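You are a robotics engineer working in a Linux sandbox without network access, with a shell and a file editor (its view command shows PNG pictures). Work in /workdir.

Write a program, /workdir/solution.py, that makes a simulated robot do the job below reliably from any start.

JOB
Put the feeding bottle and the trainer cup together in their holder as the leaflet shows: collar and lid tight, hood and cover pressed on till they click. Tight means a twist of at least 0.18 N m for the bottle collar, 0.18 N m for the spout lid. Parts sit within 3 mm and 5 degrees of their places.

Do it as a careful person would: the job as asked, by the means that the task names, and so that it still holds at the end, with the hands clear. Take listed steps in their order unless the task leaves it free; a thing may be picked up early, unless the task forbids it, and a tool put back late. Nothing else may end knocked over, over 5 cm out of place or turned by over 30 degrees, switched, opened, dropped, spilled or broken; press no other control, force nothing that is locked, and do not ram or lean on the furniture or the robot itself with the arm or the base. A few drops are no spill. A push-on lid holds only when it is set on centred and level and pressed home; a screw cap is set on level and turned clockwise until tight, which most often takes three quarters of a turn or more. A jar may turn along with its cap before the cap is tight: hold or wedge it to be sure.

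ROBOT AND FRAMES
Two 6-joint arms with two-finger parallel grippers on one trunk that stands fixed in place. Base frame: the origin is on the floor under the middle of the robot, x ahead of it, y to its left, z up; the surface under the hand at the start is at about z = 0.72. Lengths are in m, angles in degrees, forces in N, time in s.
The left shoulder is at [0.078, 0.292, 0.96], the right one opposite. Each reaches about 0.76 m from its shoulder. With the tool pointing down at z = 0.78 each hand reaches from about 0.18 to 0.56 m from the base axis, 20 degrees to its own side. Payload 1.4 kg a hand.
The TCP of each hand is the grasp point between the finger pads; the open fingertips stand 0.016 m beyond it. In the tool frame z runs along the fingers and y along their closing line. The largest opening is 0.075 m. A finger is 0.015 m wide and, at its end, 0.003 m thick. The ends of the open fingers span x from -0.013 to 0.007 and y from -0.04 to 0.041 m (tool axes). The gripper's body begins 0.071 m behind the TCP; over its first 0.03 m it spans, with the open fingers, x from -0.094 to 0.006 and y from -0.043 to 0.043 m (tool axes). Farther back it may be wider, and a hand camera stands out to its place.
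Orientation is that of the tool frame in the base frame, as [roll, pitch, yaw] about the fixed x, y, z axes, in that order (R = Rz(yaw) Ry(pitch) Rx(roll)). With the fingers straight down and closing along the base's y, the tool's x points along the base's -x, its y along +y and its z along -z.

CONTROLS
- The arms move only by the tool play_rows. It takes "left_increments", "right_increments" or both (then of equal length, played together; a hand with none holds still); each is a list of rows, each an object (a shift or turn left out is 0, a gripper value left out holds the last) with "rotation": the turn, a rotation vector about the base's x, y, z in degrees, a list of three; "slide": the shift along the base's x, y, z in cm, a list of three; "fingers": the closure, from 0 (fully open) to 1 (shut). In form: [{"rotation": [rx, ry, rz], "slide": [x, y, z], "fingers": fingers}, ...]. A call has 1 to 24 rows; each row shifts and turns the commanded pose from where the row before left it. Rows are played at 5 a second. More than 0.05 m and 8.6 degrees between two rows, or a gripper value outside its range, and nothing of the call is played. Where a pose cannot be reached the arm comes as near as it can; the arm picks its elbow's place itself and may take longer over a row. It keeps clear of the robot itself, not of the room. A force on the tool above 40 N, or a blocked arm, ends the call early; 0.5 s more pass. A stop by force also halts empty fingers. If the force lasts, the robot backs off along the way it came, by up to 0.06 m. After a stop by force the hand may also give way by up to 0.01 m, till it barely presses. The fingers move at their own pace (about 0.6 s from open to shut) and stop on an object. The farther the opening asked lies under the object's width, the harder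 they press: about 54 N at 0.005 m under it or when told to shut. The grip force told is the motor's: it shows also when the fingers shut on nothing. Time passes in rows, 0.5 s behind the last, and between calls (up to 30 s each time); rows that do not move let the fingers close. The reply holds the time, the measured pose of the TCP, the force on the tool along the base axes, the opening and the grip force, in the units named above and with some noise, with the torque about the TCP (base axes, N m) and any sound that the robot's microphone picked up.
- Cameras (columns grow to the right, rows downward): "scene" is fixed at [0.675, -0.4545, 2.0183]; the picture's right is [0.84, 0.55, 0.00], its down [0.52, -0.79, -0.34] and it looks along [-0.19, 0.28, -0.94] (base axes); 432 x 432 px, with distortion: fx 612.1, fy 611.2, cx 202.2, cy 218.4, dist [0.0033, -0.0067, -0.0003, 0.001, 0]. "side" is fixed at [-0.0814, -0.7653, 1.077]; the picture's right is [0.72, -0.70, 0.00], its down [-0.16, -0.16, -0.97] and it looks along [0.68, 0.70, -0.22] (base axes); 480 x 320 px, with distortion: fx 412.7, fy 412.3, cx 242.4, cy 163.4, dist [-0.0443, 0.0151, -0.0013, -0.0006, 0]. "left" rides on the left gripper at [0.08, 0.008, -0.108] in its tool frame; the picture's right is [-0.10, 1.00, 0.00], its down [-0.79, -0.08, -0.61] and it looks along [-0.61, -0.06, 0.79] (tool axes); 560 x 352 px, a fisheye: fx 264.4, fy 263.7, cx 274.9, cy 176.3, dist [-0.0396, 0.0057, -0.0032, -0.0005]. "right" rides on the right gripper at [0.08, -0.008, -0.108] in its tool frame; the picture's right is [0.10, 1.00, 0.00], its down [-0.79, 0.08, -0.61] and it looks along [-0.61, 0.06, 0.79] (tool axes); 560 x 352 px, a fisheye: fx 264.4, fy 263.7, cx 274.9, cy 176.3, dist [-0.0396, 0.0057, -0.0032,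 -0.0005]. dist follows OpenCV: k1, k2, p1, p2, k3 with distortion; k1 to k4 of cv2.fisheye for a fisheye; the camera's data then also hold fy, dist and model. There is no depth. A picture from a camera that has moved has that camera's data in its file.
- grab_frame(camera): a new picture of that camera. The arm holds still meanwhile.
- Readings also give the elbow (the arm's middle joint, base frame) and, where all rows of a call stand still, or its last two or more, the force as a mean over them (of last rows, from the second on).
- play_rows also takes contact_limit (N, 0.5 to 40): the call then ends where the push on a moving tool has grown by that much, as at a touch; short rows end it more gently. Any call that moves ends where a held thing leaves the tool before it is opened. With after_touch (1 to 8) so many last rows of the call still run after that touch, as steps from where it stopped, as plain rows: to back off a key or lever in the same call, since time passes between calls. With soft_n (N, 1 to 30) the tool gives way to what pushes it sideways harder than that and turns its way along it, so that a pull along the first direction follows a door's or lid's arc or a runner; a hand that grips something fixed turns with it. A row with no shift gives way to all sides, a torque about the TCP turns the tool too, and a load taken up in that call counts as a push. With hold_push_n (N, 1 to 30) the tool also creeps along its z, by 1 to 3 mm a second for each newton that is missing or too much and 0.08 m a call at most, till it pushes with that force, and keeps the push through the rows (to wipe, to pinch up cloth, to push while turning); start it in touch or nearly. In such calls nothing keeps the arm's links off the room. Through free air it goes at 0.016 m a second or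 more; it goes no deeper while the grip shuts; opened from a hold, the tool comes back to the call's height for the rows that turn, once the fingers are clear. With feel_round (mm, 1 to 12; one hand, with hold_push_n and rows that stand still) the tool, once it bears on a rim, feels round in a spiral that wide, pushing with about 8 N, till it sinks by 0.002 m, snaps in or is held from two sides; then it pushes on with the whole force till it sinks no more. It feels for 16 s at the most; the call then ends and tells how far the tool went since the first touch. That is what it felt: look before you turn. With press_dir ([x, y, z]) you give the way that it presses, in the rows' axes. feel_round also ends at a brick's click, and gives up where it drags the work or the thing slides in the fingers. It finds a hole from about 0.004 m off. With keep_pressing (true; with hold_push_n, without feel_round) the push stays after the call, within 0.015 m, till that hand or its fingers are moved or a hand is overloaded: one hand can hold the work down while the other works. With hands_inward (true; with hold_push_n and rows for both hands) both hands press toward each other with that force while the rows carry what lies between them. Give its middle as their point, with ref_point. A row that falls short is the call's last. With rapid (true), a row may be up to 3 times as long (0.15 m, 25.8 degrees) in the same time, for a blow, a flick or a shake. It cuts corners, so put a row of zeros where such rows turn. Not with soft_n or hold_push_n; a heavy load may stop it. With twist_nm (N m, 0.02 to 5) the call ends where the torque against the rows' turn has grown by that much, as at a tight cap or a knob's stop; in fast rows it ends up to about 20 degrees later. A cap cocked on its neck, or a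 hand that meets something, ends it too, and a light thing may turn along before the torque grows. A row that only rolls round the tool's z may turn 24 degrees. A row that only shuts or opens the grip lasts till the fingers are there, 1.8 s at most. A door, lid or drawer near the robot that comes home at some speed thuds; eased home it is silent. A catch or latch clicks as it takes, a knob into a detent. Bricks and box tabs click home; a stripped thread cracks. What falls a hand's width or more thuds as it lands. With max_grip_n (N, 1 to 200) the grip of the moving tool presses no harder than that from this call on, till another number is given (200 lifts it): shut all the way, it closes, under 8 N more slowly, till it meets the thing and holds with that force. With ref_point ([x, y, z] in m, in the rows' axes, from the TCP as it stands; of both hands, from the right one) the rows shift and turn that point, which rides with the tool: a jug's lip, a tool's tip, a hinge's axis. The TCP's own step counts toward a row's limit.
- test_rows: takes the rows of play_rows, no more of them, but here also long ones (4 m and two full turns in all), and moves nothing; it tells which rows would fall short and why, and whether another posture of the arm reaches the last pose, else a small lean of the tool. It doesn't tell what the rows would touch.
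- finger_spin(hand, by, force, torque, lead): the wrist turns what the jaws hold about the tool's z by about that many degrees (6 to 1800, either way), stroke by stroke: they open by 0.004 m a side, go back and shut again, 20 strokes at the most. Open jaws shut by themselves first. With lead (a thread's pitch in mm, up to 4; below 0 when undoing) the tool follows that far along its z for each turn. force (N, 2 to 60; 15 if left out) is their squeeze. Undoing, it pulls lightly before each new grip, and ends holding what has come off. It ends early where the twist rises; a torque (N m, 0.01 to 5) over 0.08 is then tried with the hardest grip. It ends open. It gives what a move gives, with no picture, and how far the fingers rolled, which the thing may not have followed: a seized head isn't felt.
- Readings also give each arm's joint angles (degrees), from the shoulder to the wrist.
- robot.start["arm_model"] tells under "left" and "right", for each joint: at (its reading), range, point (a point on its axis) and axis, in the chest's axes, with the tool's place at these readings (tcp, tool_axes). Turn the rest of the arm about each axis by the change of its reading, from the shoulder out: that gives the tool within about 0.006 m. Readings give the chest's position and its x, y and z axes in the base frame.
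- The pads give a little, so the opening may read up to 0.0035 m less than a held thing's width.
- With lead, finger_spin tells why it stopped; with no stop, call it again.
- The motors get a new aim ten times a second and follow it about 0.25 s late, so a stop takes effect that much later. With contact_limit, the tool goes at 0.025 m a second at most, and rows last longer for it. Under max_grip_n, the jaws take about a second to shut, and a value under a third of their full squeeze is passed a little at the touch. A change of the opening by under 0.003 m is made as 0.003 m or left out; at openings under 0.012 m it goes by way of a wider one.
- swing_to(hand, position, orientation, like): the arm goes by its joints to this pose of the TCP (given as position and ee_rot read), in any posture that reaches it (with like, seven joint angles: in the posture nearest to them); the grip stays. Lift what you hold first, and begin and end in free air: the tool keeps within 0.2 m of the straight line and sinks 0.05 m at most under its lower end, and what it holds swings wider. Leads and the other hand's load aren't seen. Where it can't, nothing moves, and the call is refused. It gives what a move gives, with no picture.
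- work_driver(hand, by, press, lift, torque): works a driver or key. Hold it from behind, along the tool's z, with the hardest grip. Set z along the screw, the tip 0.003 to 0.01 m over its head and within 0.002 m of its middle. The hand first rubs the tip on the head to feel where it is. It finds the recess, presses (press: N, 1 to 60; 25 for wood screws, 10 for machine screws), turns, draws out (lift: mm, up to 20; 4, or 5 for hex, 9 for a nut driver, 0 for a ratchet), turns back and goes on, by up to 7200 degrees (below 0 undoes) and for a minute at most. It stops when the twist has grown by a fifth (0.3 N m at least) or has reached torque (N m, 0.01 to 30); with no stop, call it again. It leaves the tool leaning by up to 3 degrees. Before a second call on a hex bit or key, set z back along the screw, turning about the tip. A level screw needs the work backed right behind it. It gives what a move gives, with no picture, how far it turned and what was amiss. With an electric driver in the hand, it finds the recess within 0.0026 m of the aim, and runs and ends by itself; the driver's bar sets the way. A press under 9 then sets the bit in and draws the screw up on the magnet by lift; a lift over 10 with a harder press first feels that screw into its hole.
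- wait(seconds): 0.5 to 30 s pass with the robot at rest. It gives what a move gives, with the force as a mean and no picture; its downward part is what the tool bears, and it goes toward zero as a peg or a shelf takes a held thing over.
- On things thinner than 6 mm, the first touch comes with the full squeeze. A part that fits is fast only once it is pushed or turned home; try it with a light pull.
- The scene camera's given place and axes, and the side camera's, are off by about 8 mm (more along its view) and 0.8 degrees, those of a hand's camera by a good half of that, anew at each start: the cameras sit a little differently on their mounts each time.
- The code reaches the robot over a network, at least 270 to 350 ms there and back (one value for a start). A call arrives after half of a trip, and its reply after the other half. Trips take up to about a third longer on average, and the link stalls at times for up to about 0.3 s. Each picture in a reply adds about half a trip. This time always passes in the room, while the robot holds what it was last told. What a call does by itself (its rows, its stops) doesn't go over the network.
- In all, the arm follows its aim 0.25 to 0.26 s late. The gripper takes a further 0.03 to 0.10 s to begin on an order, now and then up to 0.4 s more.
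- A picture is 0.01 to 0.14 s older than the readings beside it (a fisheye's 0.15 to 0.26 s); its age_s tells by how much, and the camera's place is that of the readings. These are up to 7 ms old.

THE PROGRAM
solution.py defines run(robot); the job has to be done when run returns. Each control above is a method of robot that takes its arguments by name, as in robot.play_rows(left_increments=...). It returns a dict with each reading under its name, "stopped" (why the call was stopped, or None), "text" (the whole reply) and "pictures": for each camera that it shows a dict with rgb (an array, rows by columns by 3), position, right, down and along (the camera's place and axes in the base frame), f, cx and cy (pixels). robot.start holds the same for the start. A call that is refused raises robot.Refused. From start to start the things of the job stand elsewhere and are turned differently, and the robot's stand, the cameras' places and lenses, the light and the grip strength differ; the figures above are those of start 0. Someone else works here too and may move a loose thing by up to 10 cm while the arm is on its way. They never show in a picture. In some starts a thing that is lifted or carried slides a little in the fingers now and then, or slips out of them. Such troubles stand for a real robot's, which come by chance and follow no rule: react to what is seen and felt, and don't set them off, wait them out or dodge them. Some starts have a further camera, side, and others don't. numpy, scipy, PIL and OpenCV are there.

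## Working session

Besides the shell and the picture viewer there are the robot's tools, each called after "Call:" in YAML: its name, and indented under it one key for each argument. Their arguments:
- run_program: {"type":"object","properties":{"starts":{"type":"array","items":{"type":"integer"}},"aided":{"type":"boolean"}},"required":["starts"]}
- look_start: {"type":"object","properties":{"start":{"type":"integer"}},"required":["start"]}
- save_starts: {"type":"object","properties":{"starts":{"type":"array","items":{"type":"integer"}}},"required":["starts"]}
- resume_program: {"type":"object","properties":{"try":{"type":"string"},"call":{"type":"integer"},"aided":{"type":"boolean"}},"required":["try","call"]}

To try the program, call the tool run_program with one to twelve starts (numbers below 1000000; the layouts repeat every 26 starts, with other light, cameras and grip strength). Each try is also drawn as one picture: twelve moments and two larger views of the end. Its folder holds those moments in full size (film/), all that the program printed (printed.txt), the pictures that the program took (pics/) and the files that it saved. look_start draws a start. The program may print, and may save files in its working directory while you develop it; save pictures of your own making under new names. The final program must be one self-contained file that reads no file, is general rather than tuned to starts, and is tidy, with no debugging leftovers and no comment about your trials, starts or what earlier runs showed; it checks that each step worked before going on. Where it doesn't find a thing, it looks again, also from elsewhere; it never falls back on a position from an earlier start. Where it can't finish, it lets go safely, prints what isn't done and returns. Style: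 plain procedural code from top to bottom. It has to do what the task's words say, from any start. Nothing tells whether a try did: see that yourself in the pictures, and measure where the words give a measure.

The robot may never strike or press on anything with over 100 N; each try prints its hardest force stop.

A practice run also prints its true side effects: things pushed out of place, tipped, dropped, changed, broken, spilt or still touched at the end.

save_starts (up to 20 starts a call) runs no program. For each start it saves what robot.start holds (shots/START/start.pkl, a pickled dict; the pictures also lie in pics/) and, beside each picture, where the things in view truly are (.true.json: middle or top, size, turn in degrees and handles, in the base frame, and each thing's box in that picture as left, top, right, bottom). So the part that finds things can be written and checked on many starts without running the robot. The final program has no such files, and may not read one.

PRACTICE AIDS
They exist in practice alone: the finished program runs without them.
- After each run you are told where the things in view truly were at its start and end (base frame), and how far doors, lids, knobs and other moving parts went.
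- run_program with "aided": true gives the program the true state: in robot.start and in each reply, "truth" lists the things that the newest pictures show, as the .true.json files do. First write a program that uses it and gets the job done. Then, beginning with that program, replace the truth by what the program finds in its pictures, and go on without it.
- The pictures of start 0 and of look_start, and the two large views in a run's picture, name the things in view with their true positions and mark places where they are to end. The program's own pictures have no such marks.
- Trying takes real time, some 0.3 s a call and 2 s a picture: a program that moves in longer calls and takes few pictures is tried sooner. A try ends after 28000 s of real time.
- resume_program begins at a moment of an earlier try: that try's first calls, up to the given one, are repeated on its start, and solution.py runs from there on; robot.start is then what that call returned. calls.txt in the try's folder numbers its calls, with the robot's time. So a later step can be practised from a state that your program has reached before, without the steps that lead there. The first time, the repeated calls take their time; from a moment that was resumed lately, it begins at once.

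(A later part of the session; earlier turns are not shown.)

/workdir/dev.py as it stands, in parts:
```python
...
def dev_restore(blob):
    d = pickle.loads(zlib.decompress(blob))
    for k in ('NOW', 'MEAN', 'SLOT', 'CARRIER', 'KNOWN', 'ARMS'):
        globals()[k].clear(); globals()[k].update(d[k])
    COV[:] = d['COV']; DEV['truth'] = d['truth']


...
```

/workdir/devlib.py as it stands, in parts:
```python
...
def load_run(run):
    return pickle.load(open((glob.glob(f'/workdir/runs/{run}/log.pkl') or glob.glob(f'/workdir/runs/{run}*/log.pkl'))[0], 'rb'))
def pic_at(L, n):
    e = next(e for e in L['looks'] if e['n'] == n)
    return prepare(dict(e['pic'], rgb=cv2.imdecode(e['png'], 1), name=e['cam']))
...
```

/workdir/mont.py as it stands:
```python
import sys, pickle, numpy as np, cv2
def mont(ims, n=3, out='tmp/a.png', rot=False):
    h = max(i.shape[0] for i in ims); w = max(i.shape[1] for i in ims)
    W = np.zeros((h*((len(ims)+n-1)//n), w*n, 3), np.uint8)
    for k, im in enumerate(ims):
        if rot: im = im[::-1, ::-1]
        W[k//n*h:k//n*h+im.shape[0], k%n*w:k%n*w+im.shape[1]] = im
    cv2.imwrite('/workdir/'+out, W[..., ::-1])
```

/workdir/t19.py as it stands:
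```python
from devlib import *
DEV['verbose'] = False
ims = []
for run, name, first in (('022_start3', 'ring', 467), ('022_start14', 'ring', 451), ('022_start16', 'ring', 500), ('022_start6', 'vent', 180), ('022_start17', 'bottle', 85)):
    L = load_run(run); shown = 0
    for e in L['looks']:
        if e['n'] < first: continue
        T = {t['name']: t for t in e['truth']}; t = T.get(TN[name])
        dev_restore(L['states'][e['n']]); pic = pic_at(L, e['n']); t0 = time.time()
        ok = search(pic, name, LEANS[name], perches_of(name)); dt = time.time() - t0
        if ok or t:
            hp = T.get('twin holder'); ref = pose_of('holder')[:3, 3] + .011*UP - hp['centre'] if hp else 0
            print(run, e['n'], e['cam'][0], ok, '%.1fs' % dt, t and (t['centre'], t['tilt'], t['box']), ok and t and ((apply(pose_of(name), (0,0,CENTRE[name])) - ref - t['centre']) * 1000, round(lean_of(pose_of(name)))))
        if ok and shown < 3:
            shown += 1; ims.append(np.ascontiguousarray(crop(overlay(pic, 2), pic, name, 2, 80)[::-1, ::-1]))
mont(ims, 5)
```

```bash
cd /workdir; cat src/f_job.py
```

```text
# ---------------------------------------------------------------- looking round

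SEARCH_ORDER = ["cup", "ring", "lid", "cover", "vent", "hood", "teat", "bottle", "collar"]
VIEWS = [(-0.09, 0.11, 0), (-0.06, 0.17, -25), (-0.1, 0.04, 0), (-0.03, 0.28, -50), (-0.16, 0.22, 0)]


def inspect(hand, view, sought=None):
    """Looks over one side of the tray, forgets the parts that are gone from their places and searches for all unknown ones.
    The sought part may also be lying, or have dropped onto its seat."""
    x, y, yaw = view
    park(OTHER[hand])
    tray = pose_of("tray")
    travel(hand, tool_pose(apply(tray, (x, y * SIDE[hand], 0.21)), yaw_of(tray) + yaw * SIDE[hand], 15), FULL_OPENING)
    pic = take_picture(hand)
    if not NOW[hand].get("placed"):
        NOW[hand]["placed"] = find_tray(pic)
    if NOW[hand]["placed"]:
        missed = fit([pic], KNOWN | {hand})[1]
        if "holder" in missed:
            find_holder(pic)
        KNOWN.difference_update(name for name in missed & loose_parts() if level_distance(pose_of(name), pose_of(hand + " camera")) < 0.33)
        for name in SEARCH_ORDER:
            if name not in KNOWN:
                search(pic, name, *((LEANS[name], perches_of(name)) if name == sought else ()))
        fit([pic], KNOWN | {hand})


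def survey():
    """Finds tray, holder and parts, and with them how far each hand is from its readings."""
    for hand in HANDS:
        park(hand)
        if not find_fingers(hand, [NOW["robot"].start["pictures"][hand], take_picture(hand)]):
            raise Trouble(f"the {hand} hand's camera does not see its fingers")
    find_tray(take_picture("scene"))
    for hand in HANDS:
        for number, view in enumerate(VIEWS):
            if number < 2 or not NOW[hand]["placed"]:
                inspect(hand, view)
        if not NOW[hand]["placed"]:
            raise Trouble(f"the {hand} hand's camera does not find the tray")


def locate(name):
    """Looks from one place after another till the part is found."""
    hands = sorted(HANDS, key=lambda hand: -SIDE[hand] * (pose_of(name)[1, 3] - pose_of("tray")[1, 3]))
    for hand, view in [(hand, view) for views in (VIEWS[:2], VIEWS[2:]) for hand in hands for view in views]:
        if name not in KNOWN:
            inspect(hand, view, name)
    return name in KNOWN


# ---------------------------------------------------------------- taking a part to its seat

# For each part: what it goes on and where it comes to rest there; how far above that seat it is clear of everything (entry)
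# and where it has to be well centred (catch); the height of the fingertips on it, its width there and the grip force;
# how far it sinks when it is screwed or snapped on, and the push that this takes.
STEPS = dict(
    bottle=dict(base="holder", seat=(0, 0.052, 0.005), entry=0.018, catch=0.018, tips=0.082, width=0.052, force=25),
    vent=dict(base="bottle", seat=(0, 0, 0.0495), entry=0.079, catch=0.011, tips=0.0822, width=0.017, force=15),
    teat=dict(base="vent", seat=(0, 0, 0.0806), entry=0.009, catch=0.009, tips=0.0055, width=0.027, force=6, squeezed=0.025),
    collar=dict(base="bottle", seat=(0, 0, 0.1215), entry=0.050, catch=0.011, tips=0.005, width=0.049, force=25, screw=0.004, push=26),
    hood=dict(base="collar", seat=(0, 0, 0.0204), entry=0.035, catch=0.005, tips=0.007, width=0.0476, force=18, snap=0.002, push=28),
    cup=dict(base="holder", seat=(0, -0.052, 0.005), entry=0.018, catch=0.018, tips=0.048, width=0.056, force=25),
    ring=dict(base="cup", seat=(0, 0, 0.068), entry=0.067, catch=0.022, tips=-0.004, width=0.0566, force=20),
    lid=dict(base="cup", seat=(0, 0, 0.076), entry=0.014, catch=0.014, tips=0.008, width=0.056, force=25, screw=0.004, push=22),
    cover=dict(base="lid", seat=(0, 0, 0.0242), entry=0.025, catch=0.006, tips=0.007, width=0.0546, force=18, snap=0.002, push=26),
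)
HARDEST_PUSH, TIGHT_TWIST = 42, 0.27
SEATED = set()


def jar_of(name):
    return name if STEPS[name]["base"] == "holder" else jar_of(STEPS[name]["base"])


def seat_of(name, yaw=0.0):
    """The pose in which the part comes to rest."""
    return pose(apply(pose_of(STEPS[name]["base"]), STEPS[name]["seat"]), yaw_turn(yaw))


def perches_of(name):
    """Poses of a part that has dropped onto its seat or is caught above it."""
    yaws = range(0, 180, 15) if name == "ring" else [0]
    return [raised(seat_of(name, yaw), height) for yaw in yaws for height in (0, STEPS[name]["catch"])]


def off_seat(name):
    """How far the part is from its seat, sideways and in height, and how far it leans against its base."""
    T = inverse(pose_of(STEPS[name]["base"])) @ pose_of(name)
    off = T[:3, 3] - STEPS[name]["seat"]
    return np.hypot(off[0], off[1]), off[2], lean_of(T)


def on_seat(name):
    sideways, height, lean = off_seat(name)
    return sideways < 0.003 and -0.004 - STEPS[name].get("screw", 0.001) < height < 0.003 and lean < 5


def opening_for(name):
    return min(FULL_OPENING, STEPS[name]["width"] + (0.012 if name == "vent" else 0.02))


def grip_on(name, yaw, tilt, higher=0.0, deeper=0.0):
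    """A pose of the tool in the part's frame, with the fingers closing across the part's axis."""
    return tool_pose((STEPS[name]["tips"] + higher) * UP, yaw, tilt) @ pose(deeper * UP)


def upright_grasp(name, yaw, tilt):
    return tool_pose(apply(pose_of(name), STEPS[name]["tips"] * UP), yaw, tilt)


def touches_only_pads(name, grip):
    points, width = SURFACE[name], STEPS[name]["width"]
    wide = points[np.hypot(points[:, 0], points[:, 1]) > width / 2 + 0.002]
    return (clearance(PALM + WRIST, grip, points, -1) > 0.005
            and all(clearance(gripper_solids(opening), grip, wide, -1) > 0.0004 for opening in (width, opening_for(name))))


def hold_cost(hand, T, solids, points, lift, push=0):
    """How awkward and cramped it is to have the tool at T and to lift it from there (inf if that cannot be done)."""
    awkward = abs(wrapped(tool_yaw(T) - bearing_from(hand, T[:3, 3])))
    if awkward > 112 or not (reachable(hand, T, push) and reachable(hand, raised(T, lift))):
        return np.inf
    room, floor = clearance(solids, T, points, -1), ground_at(T[:3, 3])
    if room < 0.002 or clearance(solids[:6], T, points, floor) < 0.0015 or clearance(solids[6:], T, points) < 0.008:
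        return np.inf
    return awkward / 40 + 150 * max(0, 0.02 - room) + 1.2 * (not reachable(hand, raised(T, lift + 0.04)))


def best_seating(name, hand, grip):
    """The cost of seating the part with this grip on it, and the part's yaw that suits the hand best."""
    step, stack = STEPS[name], [part for part in with_load(jar_of(name)) if part != name]
    below = np.vstack([apply(pose_of(part), SURFACE[part]) for part in stack + ["holder"]])
    if clearance(gripper_solids(step["width"]) + WRIST, seat_of(name) @ grip, below, -1) < -0.002:
        return np.inf, 0
    solids, points = gripper_solids(opening_for(name)) + WRIST, obstacles(hand, stack + [name, OTHER[hand]])
    return min((hold_cost(hand, seat_of(name, yaw) @ grip, solids, points, step["entry"] + 0.016, step["push"] if "snap" in step else 0), yaw)
               for yaw in range(0, 360, 15))


def plan_grasp(name):
    """Chooses the hand and the tool's pose on a standing or lying part: best one with which the part can be seated at once."""
    part, solids, options = pose_of(name), gripper_solids(opening_for(name)) + WRIST, []
    if lean_of(part) < 25:
        part = upright_grasp(name, yaw_of(part), 0) @ inverse(grip_on(name, 0, 0))
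        ways, yaws = [(tilt, 0, 0) for tilt in (22, 30, 38, 46, 54)], np.arange(0, 360, 15)
    else:
        ways, yaws = [(tilt, *depth) for tilt in range(-178, 180, 10) for depth in ((0.008, 0.007), (0.004, 0.003))], np.arange(0, 360, 7.5)
    for hand in HANDS:
        across = 5 * max(0, -SIDE[hand] * (part[1, 3] - pose_of("holder")[1, 3]))
        for way in ways:
            grips = [(yaw, grip_on(name, yaw, *way)) for yaw in yaws]
            grips = [(yaw, grip) for yaw, grip in grips if (part @ grip)[2, 2] < -0.55 and abs((part @ grip)[2, 1]) < (0.7 if name == "ring" else 0.2)]
            cost = across + abs(way[0] - 22) / 10 + 0.5 * (way[2] == 0.003) + min(15, best_seating(name, hand, grips[0][1])[0]) if grips else 0
            options += [(cost + 4 * abs((part @ grip)[2, 1]) + (name == "ring") * abs(wrapped(yaw, 180)) / 45, hand, grip) for yaw, grip in grips]
    best, points = (np.inf, None, None), {hand: obstacles(hand, [name, OTHER[hand]]) for hand in HANDS}
    for cost, hand, grip in sorted(options, key=lambda option: option[0]):
        if cost < best[0] and touches_only_pads(name, grip):
            best = min(best, (cost + hold_cost(hand, part @ grip, solids, points[hand], 0.05), hand, part @ grip), key=lambda option: option[0])
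    if best[0] == np.inf:
        raise Trouble(f"no hand can take the {name}")
    print(name, best[1], round(tilt_of(inverse(part) @ best[2])), 'yaw %.0f cost %.1f' % (tool_yaw(best[2]), best[0]))
    return best[1:]


def close_on(name, hand, force):
    """Shuts the fingers on the part. Unless it is a cap on its neck, it moves with the hand from now on."""
    set_fingers(hand, STEPS[name].get("squeezed", 0), force)
    if not -0.006 < NOW[hand]["opening"] - STEPS[name]["width"] < 0.003:
        set_fingers(hand, opening_for(name))
        SEATED.discard(name)
        forget(name)
        raise Trouble(f"the fingers do not hold the {name}")
    if name not in SEATED:
        attach(name, hand, np.r_[0.0006, 0.003, 0.0004, np.radians([2, 1, 1])])
        centre_in_fingers(name)


def see_in_hand(name, hand, slide=0.0, pivot=0.0, watched=True):
    """Finds how the part sits in the fingers, with the hand's own camera and, where that is watching, the other hand's."""
    for slide, pivot in ((slide, pivot), (3, 8)):
        if NOW[hand]["opening"] < 0.004:
            raise Trouble(f"the {name} has slipped out of the fingers")
        loosen(name, slide, pivot)
        if name in look(*[hand, OTHER[hand]][:1 + watched]):
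            return
    raise Trouble(f"the {name} is not seen in the fingers")


def height_to_clear(name, tool):
    """How far the tool has to rise till its fingertips are clear of the part."""
    return apply(pose_of(name), SURFACE[name])[:, 2].max() - apply(tool, FINGERTIP)[2] + 0.016


def take_hold(name, hand, grasp, force):
    """Brings the fingers round the part, looking at it on the way, and grips it. A lying part is approached along the fingers."""
    planned = pose_of(name)
    back, tips = UP if lean_of(planned) < 25 else -grasp[:3, 2], apply(inverse(planned) @ grasp, FINGERTIP)
    above = (height_to_clear(name, grasp) + 0.004) / back[2]
    park(OTHER[hand])
    travel(hand, pose(above * back) @ grasp, opening_for(name))
    set_fingers(hand, opening_for(name))
    for heights in ((above, 0.008), (0,), ()):
        seen = look(hand) & ({name, jar_of(name)} if name in SEATED else {name})
        shift = apply(pose_of(name), tips) - apply(planned, tips)
        if np.linalg.norm(shift) > 0.012 or pose_of(name)[:3, 2] @ planned[:3, 2] < 0.96:
            raise Trouble(f"the {name} has been moved")
        if not seen:
            if name not in SEATED:
                forget(name)
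            raise Trouble(f"the {name} is not where it was")
        for height in heights:
            settle(hand, pose(shift + height * back) @ grasp, min(0.0025, 0.001 + height / 5))
    close_on(name, hand, force)


def back_off(name, hand):
    glide(hand, raised(pose_of(hand), height_to_clear(name, pose_of(hand))), 0.01)


def put_down(name, hand):
    """Sets a held part on a free spot of the tray, as near to upright as the hand can turn it. The vent tube is laid down."""
    solids, points = hand_solids(hand, opening_for(name)), obstacles(hand, [OTHER[hand]])
    spots = apply(pose_of("tray"), [(x, y, 0.001) for x in np.arange(-0.065, 0.07, 0.026) for y in np.arange(-0.225, 0.23, 0.025)])
    spots = [spot for spot in spots if np.linalg.norm(points[:, :2] - spot[:2], axis=1).min() > 0.03]
    turns = [tool_pose(np.zeros(3), yaw, tilt) for yaw in range(-135, 136, 15) for tilt in range(-38, 47, 4)]
    for T in sorted(turns, key=lambda T: abs(lean_of(T @ MEAN[name]) - 80 * (name == "vent")) - abs(tool_yaw(T)) / 100):
        surface = apply(T @ MEAN[name], SURFACE[name])
        foot = np.r_[surface[:, :2].mean(0), surface[:, 2].min()]
        places = [pose(spot - foot) @ T for spot in spots]
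        costs = [hold_cost(hand, place, solids[:-1], points, 0.03) + 4 * place[0, 3] if clearance(solids[-1:], place, points, -1) > 0.01 else np.inf
                 for place in places]
        if min(costs, default=np.inf) < np.inf:
            park(OTHER[hand])
            travel(hand, raised(places[np.argmin(costs)], 0.02))
            settle(hand, places[np.argmin(costs)], 0.002)
            break
    else:
        raise Trouble(f"there is no room to put the {name} down")
    set_fingers(hand, opening_for(name))
    glide(hand, raised(pose_of(hand), 0.06), 0.01)
    forget(name)


def holding_pose(name, yaw, height):
    """Where the tool is when the part in it stands this high over its seat."""
    return raised(seat_of(name, yaw), height) @ inverse(MEAN[name])


def hover_over_seat(name, hand, yaw):
    """Carries the part over its seat, and brings the other hand's camera to watch from the side."""
    step = STEPS[name]
    for _ in range(3):
        seat = seat_of(name)
        park(OTHER[hand])
        travel(hand, holding_pose(name, yaw, step["entry"] + 0.014))
        watch(OTHER[hand], seat[:3, 3] + (step["catch"] + step["tips"] * (name == "vent")) * UP, step["entry"] + 0.014)
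        see_in_hand(name, hand, 2, 3)
        if level_distance(seat, seat_of(name)) < 0.012:
            return
    raise Trouble(f"the seat of the {name} is not where it was")


def set_on(name, hand, yaw):
    """Lowers the held part onto its seat. Short dips, the later ones a little to each side, show when it is well centred."""
    entry, catch = STEPS[name]["entry"], STEPS[name]["catch"]
    hover_over_seat(name, hand, yaw)
    if entry > catch:
        settle(hand, holding_pose(name, yaw, entry + 0.005), 0.002)
        settle(hand, holding_pose(name, yaw, catch + 0.012), 0.002)
        see_in_hand(name, hand, 1, 2)
    for dip in range(8):
        aside = pose(yaw_turn(144 * dip) @ (0.0008 * (dip > 2), 0, 0))
        if not reachable(hand, holding_pose(name, yaw, catch), margin=4):
            raise Trouble(f"the {name} has turned in the fingers")
        settle(hand, aside @ holding_pose(name, yaw, catch + 0.005), 0.001)
        see_in_hand(name, hand)
        settle(hand, aside @ holding_pose(name, yaw, catch + 0.003), 0.0006, 5)
        glide(hand, aside @ holding_pose(name, yaw, catch - 0.005), 0.002)
        see_in_hand(name, hand, 1, 5)
        _, height, lean = off_seat(name)
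        print('dip %.1f %.1f' % (1000 * (height - catch), lean))
        if height < catch - 0.002 and lean < 5:
            break
        glide(hand, raised(pose_of(hand), 0.009), 0.003)
    else:
        raise Trouble(f"the {name} does not go on")
    glide(hand, holding_pose(name, yaw, 0.006 if name == "ring" else -0.002), 0.002)
    see_in_hand(name, hand, 1, 3)
    print('down', np.array(off_seat(name)) * (1000, 1000, 1))


def press_home(name, hand):
    """Pushes harder and harder till the click is heard."""
    set_fingers(hand, 0, 30)
    T, pushes = pose_of(hand), np.arange(0, HARDEST_PUSH + 1, 6)
    for before, push in zip(pushes, pushes[1:]):
        if "snap" in follow(hand, [T] * 3, np.linspace(before, push, 4)[1:]).get("heard", ""):
            SEATED.add(name)
            return
    raise Trouble(f"the {name} does not click")


def rest_on_base(name):
    """From now on the part moves with its base, and is expected on its seat."""
    step = STEPS[name]
    attach(name, step["base"], spread(2, 6, 4, 1))
    seat = np.subtract(step["seat"], step.get("snap", 0) * UP)
    sigmas = spread(2, 0.5, 0.3, 0) if step["base"] == "holder" else spread(1, 2, 1.5, 0)
    impose(name, np.eye(6)[:5], np.r_[seat - MEAN[name][:3, 3], np.cross(MEAN[name][:3, 2], UP)[:2]], sigmas[:5])


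def release(name, hand):
    ease_off(hand)
    set_fingers(hand, opening_for(name))
    rest_on_base(name)
    doubt(jar_of(name), spread(0.7, 0, 0, 0))
    back_off(name, hand)
    if name not in look(hand, OTHER[hand]) and name not in SEATED:
        forget(name)
        raise Trouble(f"the {name} is not seen on its seat")
    print('rest', np.array(off_seat(name)) * (1000, 1000, 1))
    if not on_seat(name):
        raise Trouble(f"the {name} does not sit right")


def bring(name):
    """Takes the part from wherever it is to its seat. If the first grip does not allow that, it is only stood up."""
    if not locate(name):
        raise Trouble(f"the {name} is not to be found")
    if on_seat(name) and "snap" not in STEPS[name]:
        rest_on_base(name)
        return SEATED.add(name)
    hand, grasp = plan_grasp(name)
    take_hold(name, hand, grasp, STEPS[name]["force"])
    see_in_hand(name, hand, watched=False)
    glide(hand, raised(pose_of(hand), 0.045 if name == "vent" else 0.02), 0.008)
    see_in_hand(name, hand, watched=False)
    cost, yaw = best_seating(name, hand, inverse(MEAN[name]))
    if cost == np.inf:
        return put_down(name, hand)
    set_on(name, hand, yaw)
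    if "snap" in STEPS[name]:
        press_home(name, hand)
    release(name, hand)
    SEATED.add(name)


# ---------------------------------------------------------------- screwing

def plan_turning(name):
    """The hand and tilt that can turn the cap far in one stroke and push on it, with the tool's lowest and highest yaw."""
    solids, options = gripper_solids(opening_for(name)) + WRIST, []
    for hand in HANDS:
        points = obstacles(hand, with_load(jar_of(name)) + [OTHER[hand]])
        detour = 60 * level_distance(pose_of(hand), pose_of(name))
        for tilt in (22, 26, 30, 38):
            free = []
            for yaw in bearing_from(hand, pose_of(name)[:3, 3]) + np.arange(-65, 66, 5):
                grasp = upright_grasp(name, yaw, tilt)
                free = free + [yaw] if reachable(hand, grasp, STEPS[name]["push"]) and clearance(solids, grasp, points) > 0.012 else []
                if len(free) > 10:
                    options.append((2 * tilt + detour - 5 * len(free), hand, tilt, free[0], free[-1]))
    if not options:
        raise Trouble(f"no hand can turn the {name}")
    print('turning', min(options)[1:])
    return min(options)[1:]


def open_on_cap(name, hand):
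    """Lets go of a cap that is on its neck, and looks where it and its jar are now."""
    ease_off(hand)
    set_fingers(hand, opening_for(name))
    doubt("holder", spread(0.5, 0, 0, 0.5))
    doubt(jar_of(name), spread(1.5, 0, 0, 0))
    sunk = np.clip(-off_seat(name)[1], 0, STEPS[name]["screw"])
    believe(name, pose(STEPS[name]["seat"] - sunk * UP), spread(0.6, 1.5, 0.7, 0))
    if name == "lid":
        doubt("ring", spread(0.3, 0.3, 0.3, 40))
    if not look(hand) & {name, jar_of(name)}:
        raise Trouble(f"the {name} is not seen between the fingers")


def regrip(name, hand, tilt, yaw):
    """Swings the open fingers round the cap to this yaw and grips it again."""
    start = tool_yaw(pose_of(hand))
    follow(hand, [upright_grasp(name, between, tilt) for between in np.linspace(start, yaw, int(abs(yaw - start) / 6) + 2)[1:]])
    look(hand)
    settle(hand, upright_grasp(name, yaw, tilt), 0.001)
    close_on(name, hand, 200)


def turn_cap(name, hand, by):
    T, centre = pose_of(hand), pose_of(name)[:3, 3]
    follow(hand, [swung(T, centre, a) for a in np.linspace(0, by, int(abs(by) / 6) + 2)], 4)
    return swung(T, centre, by)


def align_handles(hand, tilt, low, high):
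    """Turns the closed cup in its socket till the handles lie along the holder."""
    for _ in range(5):
        off = wrapped(yaw_of(pose_of("ring")) - yaw_of(pose_of("holder")) - 90, 180)
        print('handles off', off)
        if abs(off) < 2.5:
            return
        by = -np.clip(off, low - high, high - low)
        regrip("lid", hand, tilt, (low + high - by) / 2)
        turn_cap("lid", hand, by)
        open_on_cap("lid", hand)
    raise Trouble("the handles do not lie along the holder")


def screw_tight(name):
    """Turns the cap stroke by stroke. At each stroke's end a firm push wedges the jar in its socket and the twist is read."""
    (hand, tilt, low, high), push = plan_turning(name), STEPS[name]["push"]
    take_hold(name, hand, upright_grasp(name, high, tilt), 200)
    for stroke in range(16):
        T, centre, twists = turn_cap(name, hand, low - high + 36 * (stroke > 0)), pose_of(name)[:3, 3], [0]
        if stroke:
            follow(hand, [T] * 4, np.linspace(10, push, 4))
            twists = [follow(hand, [swung(T, centre, -first - a) for a in (3, 6, 9, 12)], push)[hand + "_torque"][2] for first in (0, 12, 24)]
            print('twists', twists)
        open_on_cap(name, hand)
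        if np.mean(twists) > TIGHT_TWIST:
            break
        regrip(name, hand, tilt, high)
    else:
        raise Trouble(f"the {name} does not get tight")
    if name == "lid":
        align_handles(hand, tilt, low, high)
    back_off(name, hand)
    look(hand)
    print('rest', np.array(off_seat(name)) * (1000, 1000, 1))
    if not on_seat(name) or off_seat(name)[1] > -0.3 * STEPS[name]["screw"]:
        raise Trouble(f"the {name} has not gone down its thread")


# ---------------------------------------------------------------- the job

def let_go(name):
    """After a mishap: puts down what a hand still holds, opens the fingers and takes both hands away."""
    for hand in sorted(HANDS, key=lambda hand: level_distance(pose_of(hand), pose_of(name))):
        ease_off(hand)
        if name in SEATED:
            set_fingers(hand, opening_for(name))
        elif CARRIER.get(name) == hand and NOW[hand]["opening"] > 0.004:
            put_down(name, hand)
        elif CARRIER.get(name) == hand:
            forget(name)
    if name in CARRIER and name not in SEATED:
        attach(name, None, spread(0.5, 0.5, 0.5, 0))
    for hand in sorted(HANDS, key=lambda hand: level_distance(pose_of(hand), pose_of("holder"))):
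        park(hand)


def fit_part(name):
    """Seats and fastens one part, beginning anew after a mishap. True if that is done."""
    mishap = False
    for _ in range(10):
        try:
            if mishap:
                let_go(name)
                mishap = False
            if name not in SEATED:
                bring(name)
            if name in SEATED:
                if "screw" in STEPS[name]:
                    screw_tight(name)
                return True
        except Trouble as trouble:
            print(f"TROUBLE {trouble}")
            mishap = True
            if "to be found" in str(trouble): break
    return False


def run(robot):
    start_belief(robot)
    SEATED.clear()
    survey()
    for name in PARTS:
        if not fit_part(name):
            break
    for hand in HANDS:
        park(hand)
```

```bash
cd /workdir; cat dev.py devlib.py build.py s1.py summ.py show.py
```

```text
# ================================================================ dev only
import pickle, zlib, base64, traceback, time
np.set_printoptions(suppress=True, linewidth=200, precision=1)
TN = dict(bottle='feeding bottle', vent='vent tube', teat='bottle teat', collar='bottle collar', hood='bottle hood', cup='trainer cup',
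          ring='handle ring', lid='spout lid', cover='spout cover', holder='twin holder')
DEV = dict(n=0, truth={}, looks=[], calls=[], states={}, focus=None, verbose=True)
CENTRE = dict(bottle=.064, vent=.045, teat=.021, collar=.012, hood=.0228, cup=.045, ring=-.0205, lid=.0245, cover=.0175, holder=.011)


def dev_state(small=False):
    now = {k: v for k, v in NOW.items() if k not in ('robot',)}
    now['reply'] = {k: v for k, v in NOW['reply'].items() if k not in ('pictures', 'arm_model')}
    return zlib.compress(pickle.dumps(dict(NOW=now, MEAN=MEAN, SLOT=SLOT, CARRIER=CARRIER, KNOWN=KNOWN, COV=COV, ARMS=ARMS, truth=DEV['truth'])), 1)


def dev_restore(blob):
    d = pickle.loads(zlib.decompress(blob))
    for k in ('NOW', 'MEAN', 'SLOT', 'CARRIER', 'KNOWN', 'ARMS'):
        globals()[k].clear(); globals()[k].update(d[k])
    COV[:] = d['COV']; DEV['truth'] = d['truth']


class Spy:
    def __init__(s, robot):
        s.robot, s.start, s.Refused = robot, robot.start, robot.Refused

    def __getattr__(s, name):
        def call(**k):
            if 'reply' in NOW:
                DEV['states'][DEV['n']] = dev_state()
            r = getattr(s.robot, name)(**k)
            DEV['n'] += 1
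            DEV['calls'].append(dict(n=DEV['n'], name=name, args=k, reply={a: b for a, b in r.items() if a != 'pictures'}))
            for t in r.get('truth') or []:
                DEV['truth'][t['name']] = dict(t, n=DEV['n'])
            if name == 'grab_frame':
                p = r['pictures'][k['camera']]
                DEV['looks'].append(dict(n=DEV['n'], cam=k['camera'], pic={a: b for a, b in p.items() if a != 'rgb'},
                                         png=cv2.imencode('.png', p['rgb'])[1], truth=r.get('truth')))
            elif name != 'test_rows':
                h = 'left' if 'left_increments' in k or k.get('hand') == 'left' else 'right'
                rows = k.get(h + '_increments', [])
                sl = np.sum([q.get('slide', [0, 0, 0]) for q in rows], 0) * 10 if rows else 0
                ro = np.sum([q.get('rotation', [0, 0, 0]) for q in rows], 0) if rows else 0
                extra = {a: b for a, b in r.items() if not a.startswith(('stopped', 'left_', 'right_', 'chest', 'left joints', 'right joints')) and a not in ('text', 'pictures', 'truth', 'time_s', 'stopped')}
                opts = {a: b for a, b in k.items() if 'increments' not in a}
                moved = (np.array(r[h + '_position']) - NOW[h]['read'][:3, 3]) * 1000
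                if DEV['verbose'] or r['stopped'] or extra:
                    print(f"  #{DEV['n']} t{r['time_s']:.0f} {h[0]} {len(rows)}x cmd{sl} rot{ro} mv{moved} F{np.array(r[h + '_wrist_force'])} Tz{r[h + '_torque'][2]:.2f} op{r[h + '_opening'] * 1000:.1f} g{r[h + '_grasp_force']:.0f}",
                          opts or '', r['stopped'] or '', extra or '')
            return r
        return call


def true_pose_text(name):
    t = DEV['truth'].get(TN.get(name))
    if not t or 'twin holder' not in DEV['truth']:
        return ''
    h = DEV['truth']['twin holder']
    rel = np.array(t['centre']) - h['centre'] + [0, 0, .011]
    mine = apply(pose_of(name), (0, 0, CENTRE[name])) - pose_of('holder')[:3, 3]
    return f"{name}{'' if t['n'] == DEV['n'] else '(old)'} true{(rel - [0, 0, CENTRE[name]]) * 1000} yaw{t.get('yaw')} tilt{t.get('tilt')} err{(mine - rel) * 1000} lean{lean_of(pose_of(name)):.1f}"


_fit = fit
def fit(pics, wanted, *a, **k):
    good, bad = _fit(pics, wanted, *a, **k)
    f = DEV['focus']
    names = [f, STEPS[f]['base']] if f else []
    names = [n for n in names if n in wanted]
    if DEV['verbose'] and names or bad:
        print(f" #{DEV['n']} fit {''.join(p['name'][0] for p in pics)}", *[('' if n in good else '?') + true_pose_text(n) + ' |' for n in names if n in KNOWN and n != 'holder'], f'BAD {sorted(bad)}' if bad else '')
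    return good, bad


def traced(fn):
    def inner(*a, **k):
        if a and isinstance(a[0], str) and a[0] in PARTS:
            DEV['focus'] = a[0]
        print(f"== #{DEV['n']} {fn.__name__}", *[x for x in a if not isinstance(x, (np.ndarray, dict))])
        return fn(*a, **k)
    return inner


for _n in TRACE:
    if _n in globals():
        globals()[_n] = traced(globals()[_n])

_run = run
def run(robot):
    spy = Spy(robot)
    for t in robot.start.get('truth') or []:
        DEV['truth'][t['name']] = dict(t, n=0)
    try:
        if STATE:
            dev_restore(base64.b64decode(STATE)); DEV['n'] = STATE_N
            NOW['robot'] = spy
            if 'left_position' in robot.start:
                note(robot.start)
            script()
        elif 'script' in globals():
            start_belief(spy); script()
        else:
            _run(spy)
    except Exception:
        traceback.print_exc(file=__import__('sys').stdout)
    print(' '*3000)
    DEV['states'][DEV['n']] = dev_state()
    pickle.dump(dict(calls=DEV['calls'], start={a: b for a, b in robot.start.items() if a != 'pictures'}, looks=DEV['looks'], states=DEV['states']), open('log.pkl', 'wb'))
import glob, pickle, zlib, sys, re, json, time
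for f in sorted(glob.glob('/workdir/src/[a-z]_*.py')): exec(compile(open(f).read(), f, 'exec'))
STATE=None; TRACE=[]
exec(open('/workdir/dev.py').read())
np.set_printoptions(suppress=True, linewidth=220, precision=2)
from mont import mont
def load_run(run):
    return pickle.load(open((glob.glob(f'/workdir/runs/{run}/log.pkl') or glob.glob(f'/workdir/runs/{run}*/log.pkl'))[0], 'rb'))
def pic_at(L, n):
    e = next(e for e in L['looks'] if e['n'] == n)
    return prepare(dict(e['pic'], rgb=cv2.imdecode(e['png'], 1), name=e['cam']))
def overlay(pic, k=2):
    im = cv2.resize(pic['rgb'], None, fx=k, fy=k, interpolation=cv2.INTER_CUBIC)
    cam = pose_of(pic['name']+' camera'); th = scene_things(pic['name'])
    e = expected_edges(pic, cam, th, [n for n in th if n not in HANDS or n == pic['name']])
    if len(e['points']):
        uv, n, g = edge_geometry(pic, cam, e)
        for p, c in zip(uv, e['contrast']):
            q = (p+.5)*k-.5
            cv2.circle(im, (int(q[0]*16), int(q[1]*16)), 14, (255,0,0) if np.linalg.norm(c) > .12 else (255,255,0), -1, cv2.LINE_AA, 4)
    return im
def crop(im, pic, name, k, half=70):
    uv = (project(pic, apply(inverse(pose_of(pic['name']+' camera')), apply(pose_of(name), (0,0,CENTRE.get(name,0)))))*k).astype(int)
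    im = np.pad(im, ((half*k,)*2, (half*k,)*2, (0,0)))
    uv = np.clip(uv, 0, np.array(im.shape[1::-1])-2*half*k)
    return im[uv[1]:uv[1]+2*half*k, uv[0]:uv[0]+2*half*k]
"""build.py            -> final solution
   build.py dev [script.py] [run n] -> dev build; with run n: state after call n of that run"""
import sys, glob, pickle, base64
src = ''.join(open(f).read() for f in sorted(glob.glob('/workdir/src/[a-z]_*.py')))
a = sys.argv[1:]
if a:
    a = a[1:]; script = ''
    if a and a[0].endswith('.py'): script = open(a[0]).read(); a = a[1:]
    state, n = None, 0
    if a:
        n = int(a[1]); state = base64.b64encode(pickle.load(open(f'/workdir/runs/{a[0]}/log.pkl', 'rb'))['states'][n]).decode()
    src += f"\nSTATE = {state!r}\nSTATE_N = {n}\nTRACE = {open('/workdir/trace.txt').read().split()}\n" + open('/workdir/dev.py').read() + '\n' + script
open('/workdir/solution.py', 'w').write(src)
def script():
    DEV['verbose'] = False
    survey()
    DEV['verbose'] = True
    for n in PARTS:
        if not fit_part(n): break
    DEV['verbose'] = False
    for hand in HANDS: park(hand)
# summ.py RUNPREFIX : one compact line per start
import sys, glob, re
for d in sorted(glob.glob(f'/workdir/runs/{sys.argv[1]}*'), key=lambda d: int(d.split('start')[1])):
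    out = []; last = ''; nt = 0
    for l in open(d + '/printed.txt'):
        l = l.rstrip()
        m = re.match(r'(bottle|vent|teat|collar|hood|cup|ring|lid|cover) (left|right) (\S+)', l)
        if m: out.append(f" | {m[1]} {m[2][0]}{m[3]}"); nt = 0
        elif l.startswith('dip'):
            h, a = map(float, l.split()[1:]); out.append('.' if h < -2 and a < 5 else f' d{h}/{a}')
        elif l.startswith('twists'):
            t = min(eval(l[7:])[1:] or [0]); nt += 1
            if t > .28: out.append(' t%d:%.2f' % (nt, t))
        elif l.startswith('handles'): out.append(' h%.0f' % float(l.split()[-1]))
        elif l.startswith(('TROUBLE', 'Not done', 'NOTE')) or 'Error' in l: out.append(' !!' + last + ' ' + re.sub(r'\s+', ' ', l.replace('TROUBLE the ',''))[:90])
        elif "'heard'" in l: out.append(' ' + re.search(r"'heard': '([^']*)'", l)[1] + re.search(r'F\[.*? (\S+?) *\]', l)[1] + (last if 'snap' not in l else ''))
        elif 'left the tool' in l: out.append(' L' + last)
        m = re.search(r'#(\d+)', l)
        if m: last = '#' + m[1]
    print(d.split('/')[-1], last, ''.join(out))
# show.py run name half k n1 n2 ... : crops with the belief after each look
from devlib import *
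L = load_run(sys.argv[1]); name = sys.argv[2]; half, k = int(sys.argv[3]), int(sys.argv[4]); ims = []
for n in map(int, sys.argv[5:]):
    dev_restore(L['states'][abs(n)]); pic = pic_at(L, abs(n))
    im = overlay(pic, k) if n > 0 else cv2.resize(pic['rgb'], None, fx=k, fy=k, interpolation=cv2.INTER_CUBIC)
    im = crop(im, pic, name, k, half) if half else im
    im = np.ascontiguousarray(im[::-1, ::-1] if pic['name'] != 'scene' else im)
    cv2.putText(im, str(n), (5, 18), 0, .6, (255,255,255), 2); ims.append(im)
mont(ims, max(1, 1700//ims[0].shape[1]))
```

```bash
cd /workdir; sed -i "s/, t\['box'\])/)/" t19.py; time timeout 550 python3 t19.py
```

```text
022_start3 467 r True 4.5s ([0.539, -0.333, 0.736], 63) (array([ 5.05, -0.35, -1.24]), 64)
022_start3 474 r True 2.6s ([0.539, -0.333, 0.736], 63) (array([ 3.94,  3.21, -0.97]), 63)
022_start3 481 r True 2.9s ([0.539, -0.333, 0.736], 63) (array([ 4.58,  0.71, -0.71]), 63)
022_start3 483 r True 3.0s ([0.539, -0.333, 0.736], 63) (array([ 5.31,  0.56, -1.35]), 64)
022_start3 486 l False 2.3s ([0.539, -0.333, 0.736], 63) False
022_start3 488 l False 2.1s ([0.539, -0.333, 0.736], 63) False
022_start3 491 r False 2.6s ([0.539, -0.333, 0.736], 63) False
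022_start3 493 r True 2.8s ([0.539, -0.333, 0.736], 63) (array([ 8.3 ,  5.23, -3.92]), 63)
022_start3 495 r False 2.4s ([0.539, -0.333, 0.736], 63) False
022_start3 498 l False 2.5s ([0.539, -0.333, 0.736], 63) False
022_start3 500 l False 1.7s ([0.539, -0.333, 0.736], 63) False
022_start3 502 l False 1.9s ([0.539, -0.333, 0.736], 63) False
022_start14 451 r False 3.3s ([0.54, -0.238, 0.736], 63) False
022_start14 459 r True 3.0s ([0.54, -0.238, 0.736], 63) (array([-0.72,  2.04, -1.06]), 63)
022_start14 466 r True 3.1s ([0.54, -0.238, 0.736], 63) (array([-0.29,  0.6 , -0.2 ]), 64)
022_start14 468 r True 3.4s ([0.54, -0.238, 0.736], 63) (array([ 0.01,  0.45, -0.41]), 64)
022_start14 471 l False 2.3s ([0.54, -0.238, 0.736], 63) False
022_start14 473 l False 2.2s ([0.54, -0.238, 0.736], 63) False
022_start14 476 r False 2.6s ([0.54, -0.238, 0.736], 63) False
022_start14 478 r True 3.1s ([0.54, -0.238, 0.736], 63) (array([-0.75,  0.71, -0.68]), 63)
022_start14 480 r False 3.0s ([0.54, -0.238, 0.736], 63) False
022_start14 483 l False 2.4s ([0.54, -0.238, 0.736], 63) False
022_start14 485 l False 1.6s ([0.54, -0.238, 0.736], 63) False
022_start14 487 l False 1.9s ([0.54, -0.238, 0.736], 63) False
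022_start16 500 r False 3.9s ([0.503, -0.285, 0.736], 63) False
022_start16 501 l False 2.4s ([0.503, -0.285, 0.736], 63) False
022_start16 502 r False 3.7s ([0.503, -0.285, 0.736], 63) False
022_start16 506 l False 2.3s ([0.503, -0.285, 0.736], 63) False
022_start16 507 r False 3.5s ([0.503, -0.285, 0.736], 63) False
022_start16 513 r True 1.6s ([0.503, -0.285, 0.736], 63) (array([ 1.05, -0.7 , -2.39]), 63)
022_start16 519 r True 3.0s ([0.503, -0.285, 0.736], 63) (array([ 3.53, -1.76, -3.64]), 63)
022_start16 521 r True 3.0s ([0.503, -0.285, 0.736], 63) (array([ 2.01,  0.35, -1.57]), 63)
022_start16 525 l False 2.4s ([0.503, -0.285, 0.736], 63) False
022_start16 527 l False 2.2s ([0.503, -0.285, 0.736], 63) False
022_start16 531 r True 3.2s ([0.503, -0.285, 0.736], 63) (array([0.9 , 0.94, 0.56]), 63)
022_start16 533 r True 3.3s ([0.503, -0.285, 0.736], 63) (array([ 0.63,  0.77, -0.82]), 62)
022_start16 536 r True 3.9s ([0.503, -0.285, 0.736], 63) (array([-0.17,  0.65,  0.18]), 63)
022_start16 544 r True 3.3s ([0.503, -0.285, 0.736], 63) (array([ 3.57, -1.78, -3.9 ]), 63)
022_start16 546 r True 3.4s ([0.503, -0.285, 0.736], 63) (array([ 1.75,  0.46, -1.24]), 63)
022_start16 549 l False 2.6s ([0.503, -0.285, 0.736], 63) False
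022_start16 551 l False 2.4s ([0.503, -0.285, 0.736], 63) False
022_start16 554 r True 3.1s ([0.503, -0.285, 0.736], 63) (array([1.  , 0.95, 0.09]), 63)
022_start16 556 r True 2.9s ([0.503, -0.285, 0.736], 63) (array([ 0.43,  0.87, -0.38]), 62)
022_start16 558 r True 2.9s ([0.503, -0.285, 0.736], 63) (array([ 0.86,  0.39, -0.53]), 63)
022_start16 561 l False 2.4s ([0.503, -0.285, 0.736], 63) False
022_start16 563 l False 1.8s ([0.503, -0.285, 0.736], 63) False
022_start16 565 l False 2.1s ([0.503, -0.285, 0.736], 63) False
022_start6 188 l True 1.4s ([0.571, 0.11, 0.737], 79) (array([ 3.31, -0.04, -3.79]), 84)
022_start6 190 l True 1.4s ([0.571, 0.11, 0.737], 79) (array([-0.02, -0.01, -0.23]), 76)
022_start6 193 r False 0.7s ([0.571, 0.11, 0.737], 79) False
022_start6 195 r False 0.7s ([0.571, 0.11, 0.737], 79) False
022_start6 198 l True 1.4s ([0.571, 0.11, 0.737], 79) (array([-1.45, -0.32, -0.17]), 82)
022_start6 200 l True 1.4s ([0.571, 0.11, 0.737], 79) (array([ 2.03, -2.05, -4.24]), 81)
022_start6 202 l True 1.2s ([0.571, 0.11, 0.737], 79) (array([ 0.37, -0.31,  0.44]), 75)
022_start6 205 r False 0.6s ([0.571, 0.11, 0.737], 79) False
022_start6 207 r False 0.1s ([0.571, 0.11, 0.737], 79) False
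022_start6 209 r False 0.3s ([0.571, 0.11, 0.737], 79) False
022_start17 85 l True 2.3s ([0.48, 0.084, 0.791], 7) (array([-43.36, -95.68, -35.44]), 84)
022_start17 90 l False 2.5s ([0.48, 0.084, 0.791], 7) False
022_start17 92 l True 2.1s ([0.48, 0.084, 0.791], 7) (array([-39.04, -95.56, -28.72]), 83)
022_start17 95 r True 2.5s ([0.48, 0.084, 0.791], 7) (array([ -48.2 , -115.48,  -35.03]), 84)
022_start17 97 r False 2.4s ([0.48, 0.084, 0.791], 7) False
022_start17 100 l False 2.7s ([0.48, 0.084, 0.791], 7) False
022_start17 102 l True 2.2s ([0.48, 0.084, 0.791], 7) (array([-41.67, -90.51, -36.03]), 86)
022_start17 104 l True 2.5s ([0.48, 0.084, 0.791], 7) (array([ -52.9 , -100.57,  -32.54]), 85)
022_start17 107 r True 2.8s ([0.48, 0.084, 0.791], 7) (array([ 25.8 ,  16.89, -37.7 ]), 90)
022_start17 109 r True 2.2s ([0.48, 0.084, 0.791], 7) (array([ -42.05, -143.25,  -34.16]), 85)
022_start17 111 r True 2.5s ([0.48, 0.084, 0.791], 7) (array([ -51.02, -145.04,  -34.82]), 87)
real	2m46.680s
user	5m6.984s
sys	0m0.714s
```

```bash
cd /workdir; grep -n "#8[0-9] \|#7[0-9] \|TROUBLE" runs/022_start17/printed.txt | cut -c1-220 | head -40; python3 - <<'E'
from devlib import *
L = load_run('022_start17')
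for n in (85, 92):
    e = next(e for e in L['looks'] if e['n']==n)
    print([(t['name'], t['centre'], t.get('tilt')) for t in e['truth'] if 'bottle' in t['name'] or 'holder' in t['name']])
ims=[]
for n in (85,92,95,107):
    dev_restore(L['states'][n]); pic = pic_at(L, n); ims.append(np.ascontiguousarray(pic['rgb'][::-1, ::-1]))
mont(ims, 2)
E
```

```text
41:TROUBLE the bottle is not seen in the fingers
64:  #70 t127 l 1x cmd[ 0.6 -1.  -9.5] rot[-0.   1.9 -0.3] mv[-0.1  0.3 -6.9] F[0.5 0.1 1.4] Tz-0.04 op74.9 g0   
65:  #71 t128 l 1x cmd[1.9 0.7 1.7] rot[ 0.5 -0.5 -0.1] mv[1.3 1.  0.2] F[-1.  -0.1  0. ] Tz-0.01 op74.9 g0   
66:  #72 t129 l 1x cmd[1.1 0.5 0.9] rot[ 0.4 -0.5 -0.1] mv[ 1.7  1.3 -0.2] F[1.5 0.8 0.8] Tz0.01 op74.9 g0   
67:  #73 t130 l 1x cmd[1.5 0.2 2.3] rot[ 0.3 -0.8 -0. ] mv[ 0.5 -0.2  0. ] F[ 1.4  1.9 -0.1] Tz-0.04 op74.9 g0   
68:== #73 bring bottle
69:== #73 locate bottle
70:  #74 t134 l 14x cmd[  58.9 -246.9   -7.6] rot[ 3.1 12.6 41.3] mv[  59.5 -245.1   -4. ] F[-3.2  2.5 -1.6] Tz-0.04 op74.9 g0   
71: #75 fit l 
72: #75 fit l 
73:  #76 t137 l 6x cmd[31.4 61.2  5.8] rot[ -0.7  -3.7 -25.6] mv[31.  60.   0.8] F[ 2.9 -0.9  1.3] Tz0.03 op74.9 g0   
74: #77 fit l 
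75: #77 fit l 
76:  #78 t140 l 9x cmd[-87.  186.4   5.9] rot[ -2.3  -9.8 -16.4] mv[-87.  186.9   9.2] F[3.2 0.8 1.8] Tz0.02 op74.9 g0   
77:  #79 t142 l 1x cmd[ 0.  -1.5 -8.5] rot[0.5 1.9 0.2] mv[ 0.3 -1.7 -4.3] F[0.2 0.9 1.6] Tz-0.05 op74.9 g0   
78:  #80 t145 r 15x cmd[ 73.2 245.1  -8.9] rot[ -5.6   4.1 -41.8] mv[ 70.7 243.1  -7.6] F[1.  0.3 1. ] Tz0.03 op74.9 g0   
79: #81 fit r 
80: #81 fit r bottle true[ 28. 114.   2.] yaw168.0 tilt7 err[-0.5  1.5 -0.7] lean3.1 | 
82:== #81 take_hold bottle left 25
83:  #82 t152 r 15x cmd[ -74.4 -243.4   10.1] rot[ 5.9 -4.2 42.1] mv[ -69.5 -242.1    8.9] F[ 2.3 -1.2 -0.3] Tz-0.03 op74.9 g0   
84:  #83 t155 l 12x cmd[ 147.2 -241.3  -62.2] rot[-1.5  1.8 11.3] mv[ 145.  -239.9  -63.9] F[-3.1  2.5 -0.9] Tz-0.03 op71.8 g0   
85:  #84 t157 l 3x cmd[0. 0. 0.] rot[0. 0. 0.] mv[-0.1 -0.3  0.1] F[-2.2  1.  -0.1] Tz-0.03 op71.8 g0 {'max_grip_n': 200}  
86: #85 fit l ?bottle true[ 28. 114.   2.] yaw168.0 tilt7 err[-0.5  1.5 -0.7] lean3.1 | BAD ['bottle']
87:TROUBLE the bottle is not where it was
88:== #85 let_go bottle
89:  #86 t160 l 4x cmd[-2.8  2.   4.1] rot[-0.2 -0.1 -0.4] mv[0.5 0.8 0.4] F[ 2.  -0.6  0. ] Tz0.00 op71.8 g0   
90:  #87 t161 r 4x cmd[ 2.4 -1.2  0.2] rot[-0.2 -0.1 -0.6] mv[ 0.1 -0.3 -0.1] F[-0.2 -0.3 -0.3] Tz0.00 op74.9 g0   
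91:  #88 t164 l 12x cmd[-148.1  237.8   64.2] rot[  1.4  -2.8 -11.5] mv[-144.3  238.9   67.2] F[ 3.1 -1.1  0.8] Tz0.07 op74.9 g0   
92:== #88 bring bottle
93:== #88 locate bottle
94:  #89 t168 l 14x cmd[  59.9 -246.5  -10.6] rot[ 3.4 13.2 41.8] mv[  56.4 -246.6   -9.4] F[-3.1  3.3 -1.6] Tz-0.06 op74.9 g0   
127:TROUBLE the bottle is not to be found
[('feeding bottle', [0.48, 0.084, 0.791], 7), ('bottle teat', [0.432, 0.115, 0.746], 0), ('bottle collar', [0.432, 0.198, 0.737], 0), ('bottle hood', [0.534, 0.202, 0.747], 0), ('twin holder', [0.452, -0.03, 0.736], 0)]
[('feeding bottle', [0.48, 0.084, 0.791], 7), ('bottle teat', [0.432, 0.115, 0.746], 0), ('bottle collar', [0.432, 0.198, 0.737], 0), ('bottle hood', [0.534, 0.202, 0.747], 0), ('twin holder', [0.452, -0.03, 0.736], 0)]
```

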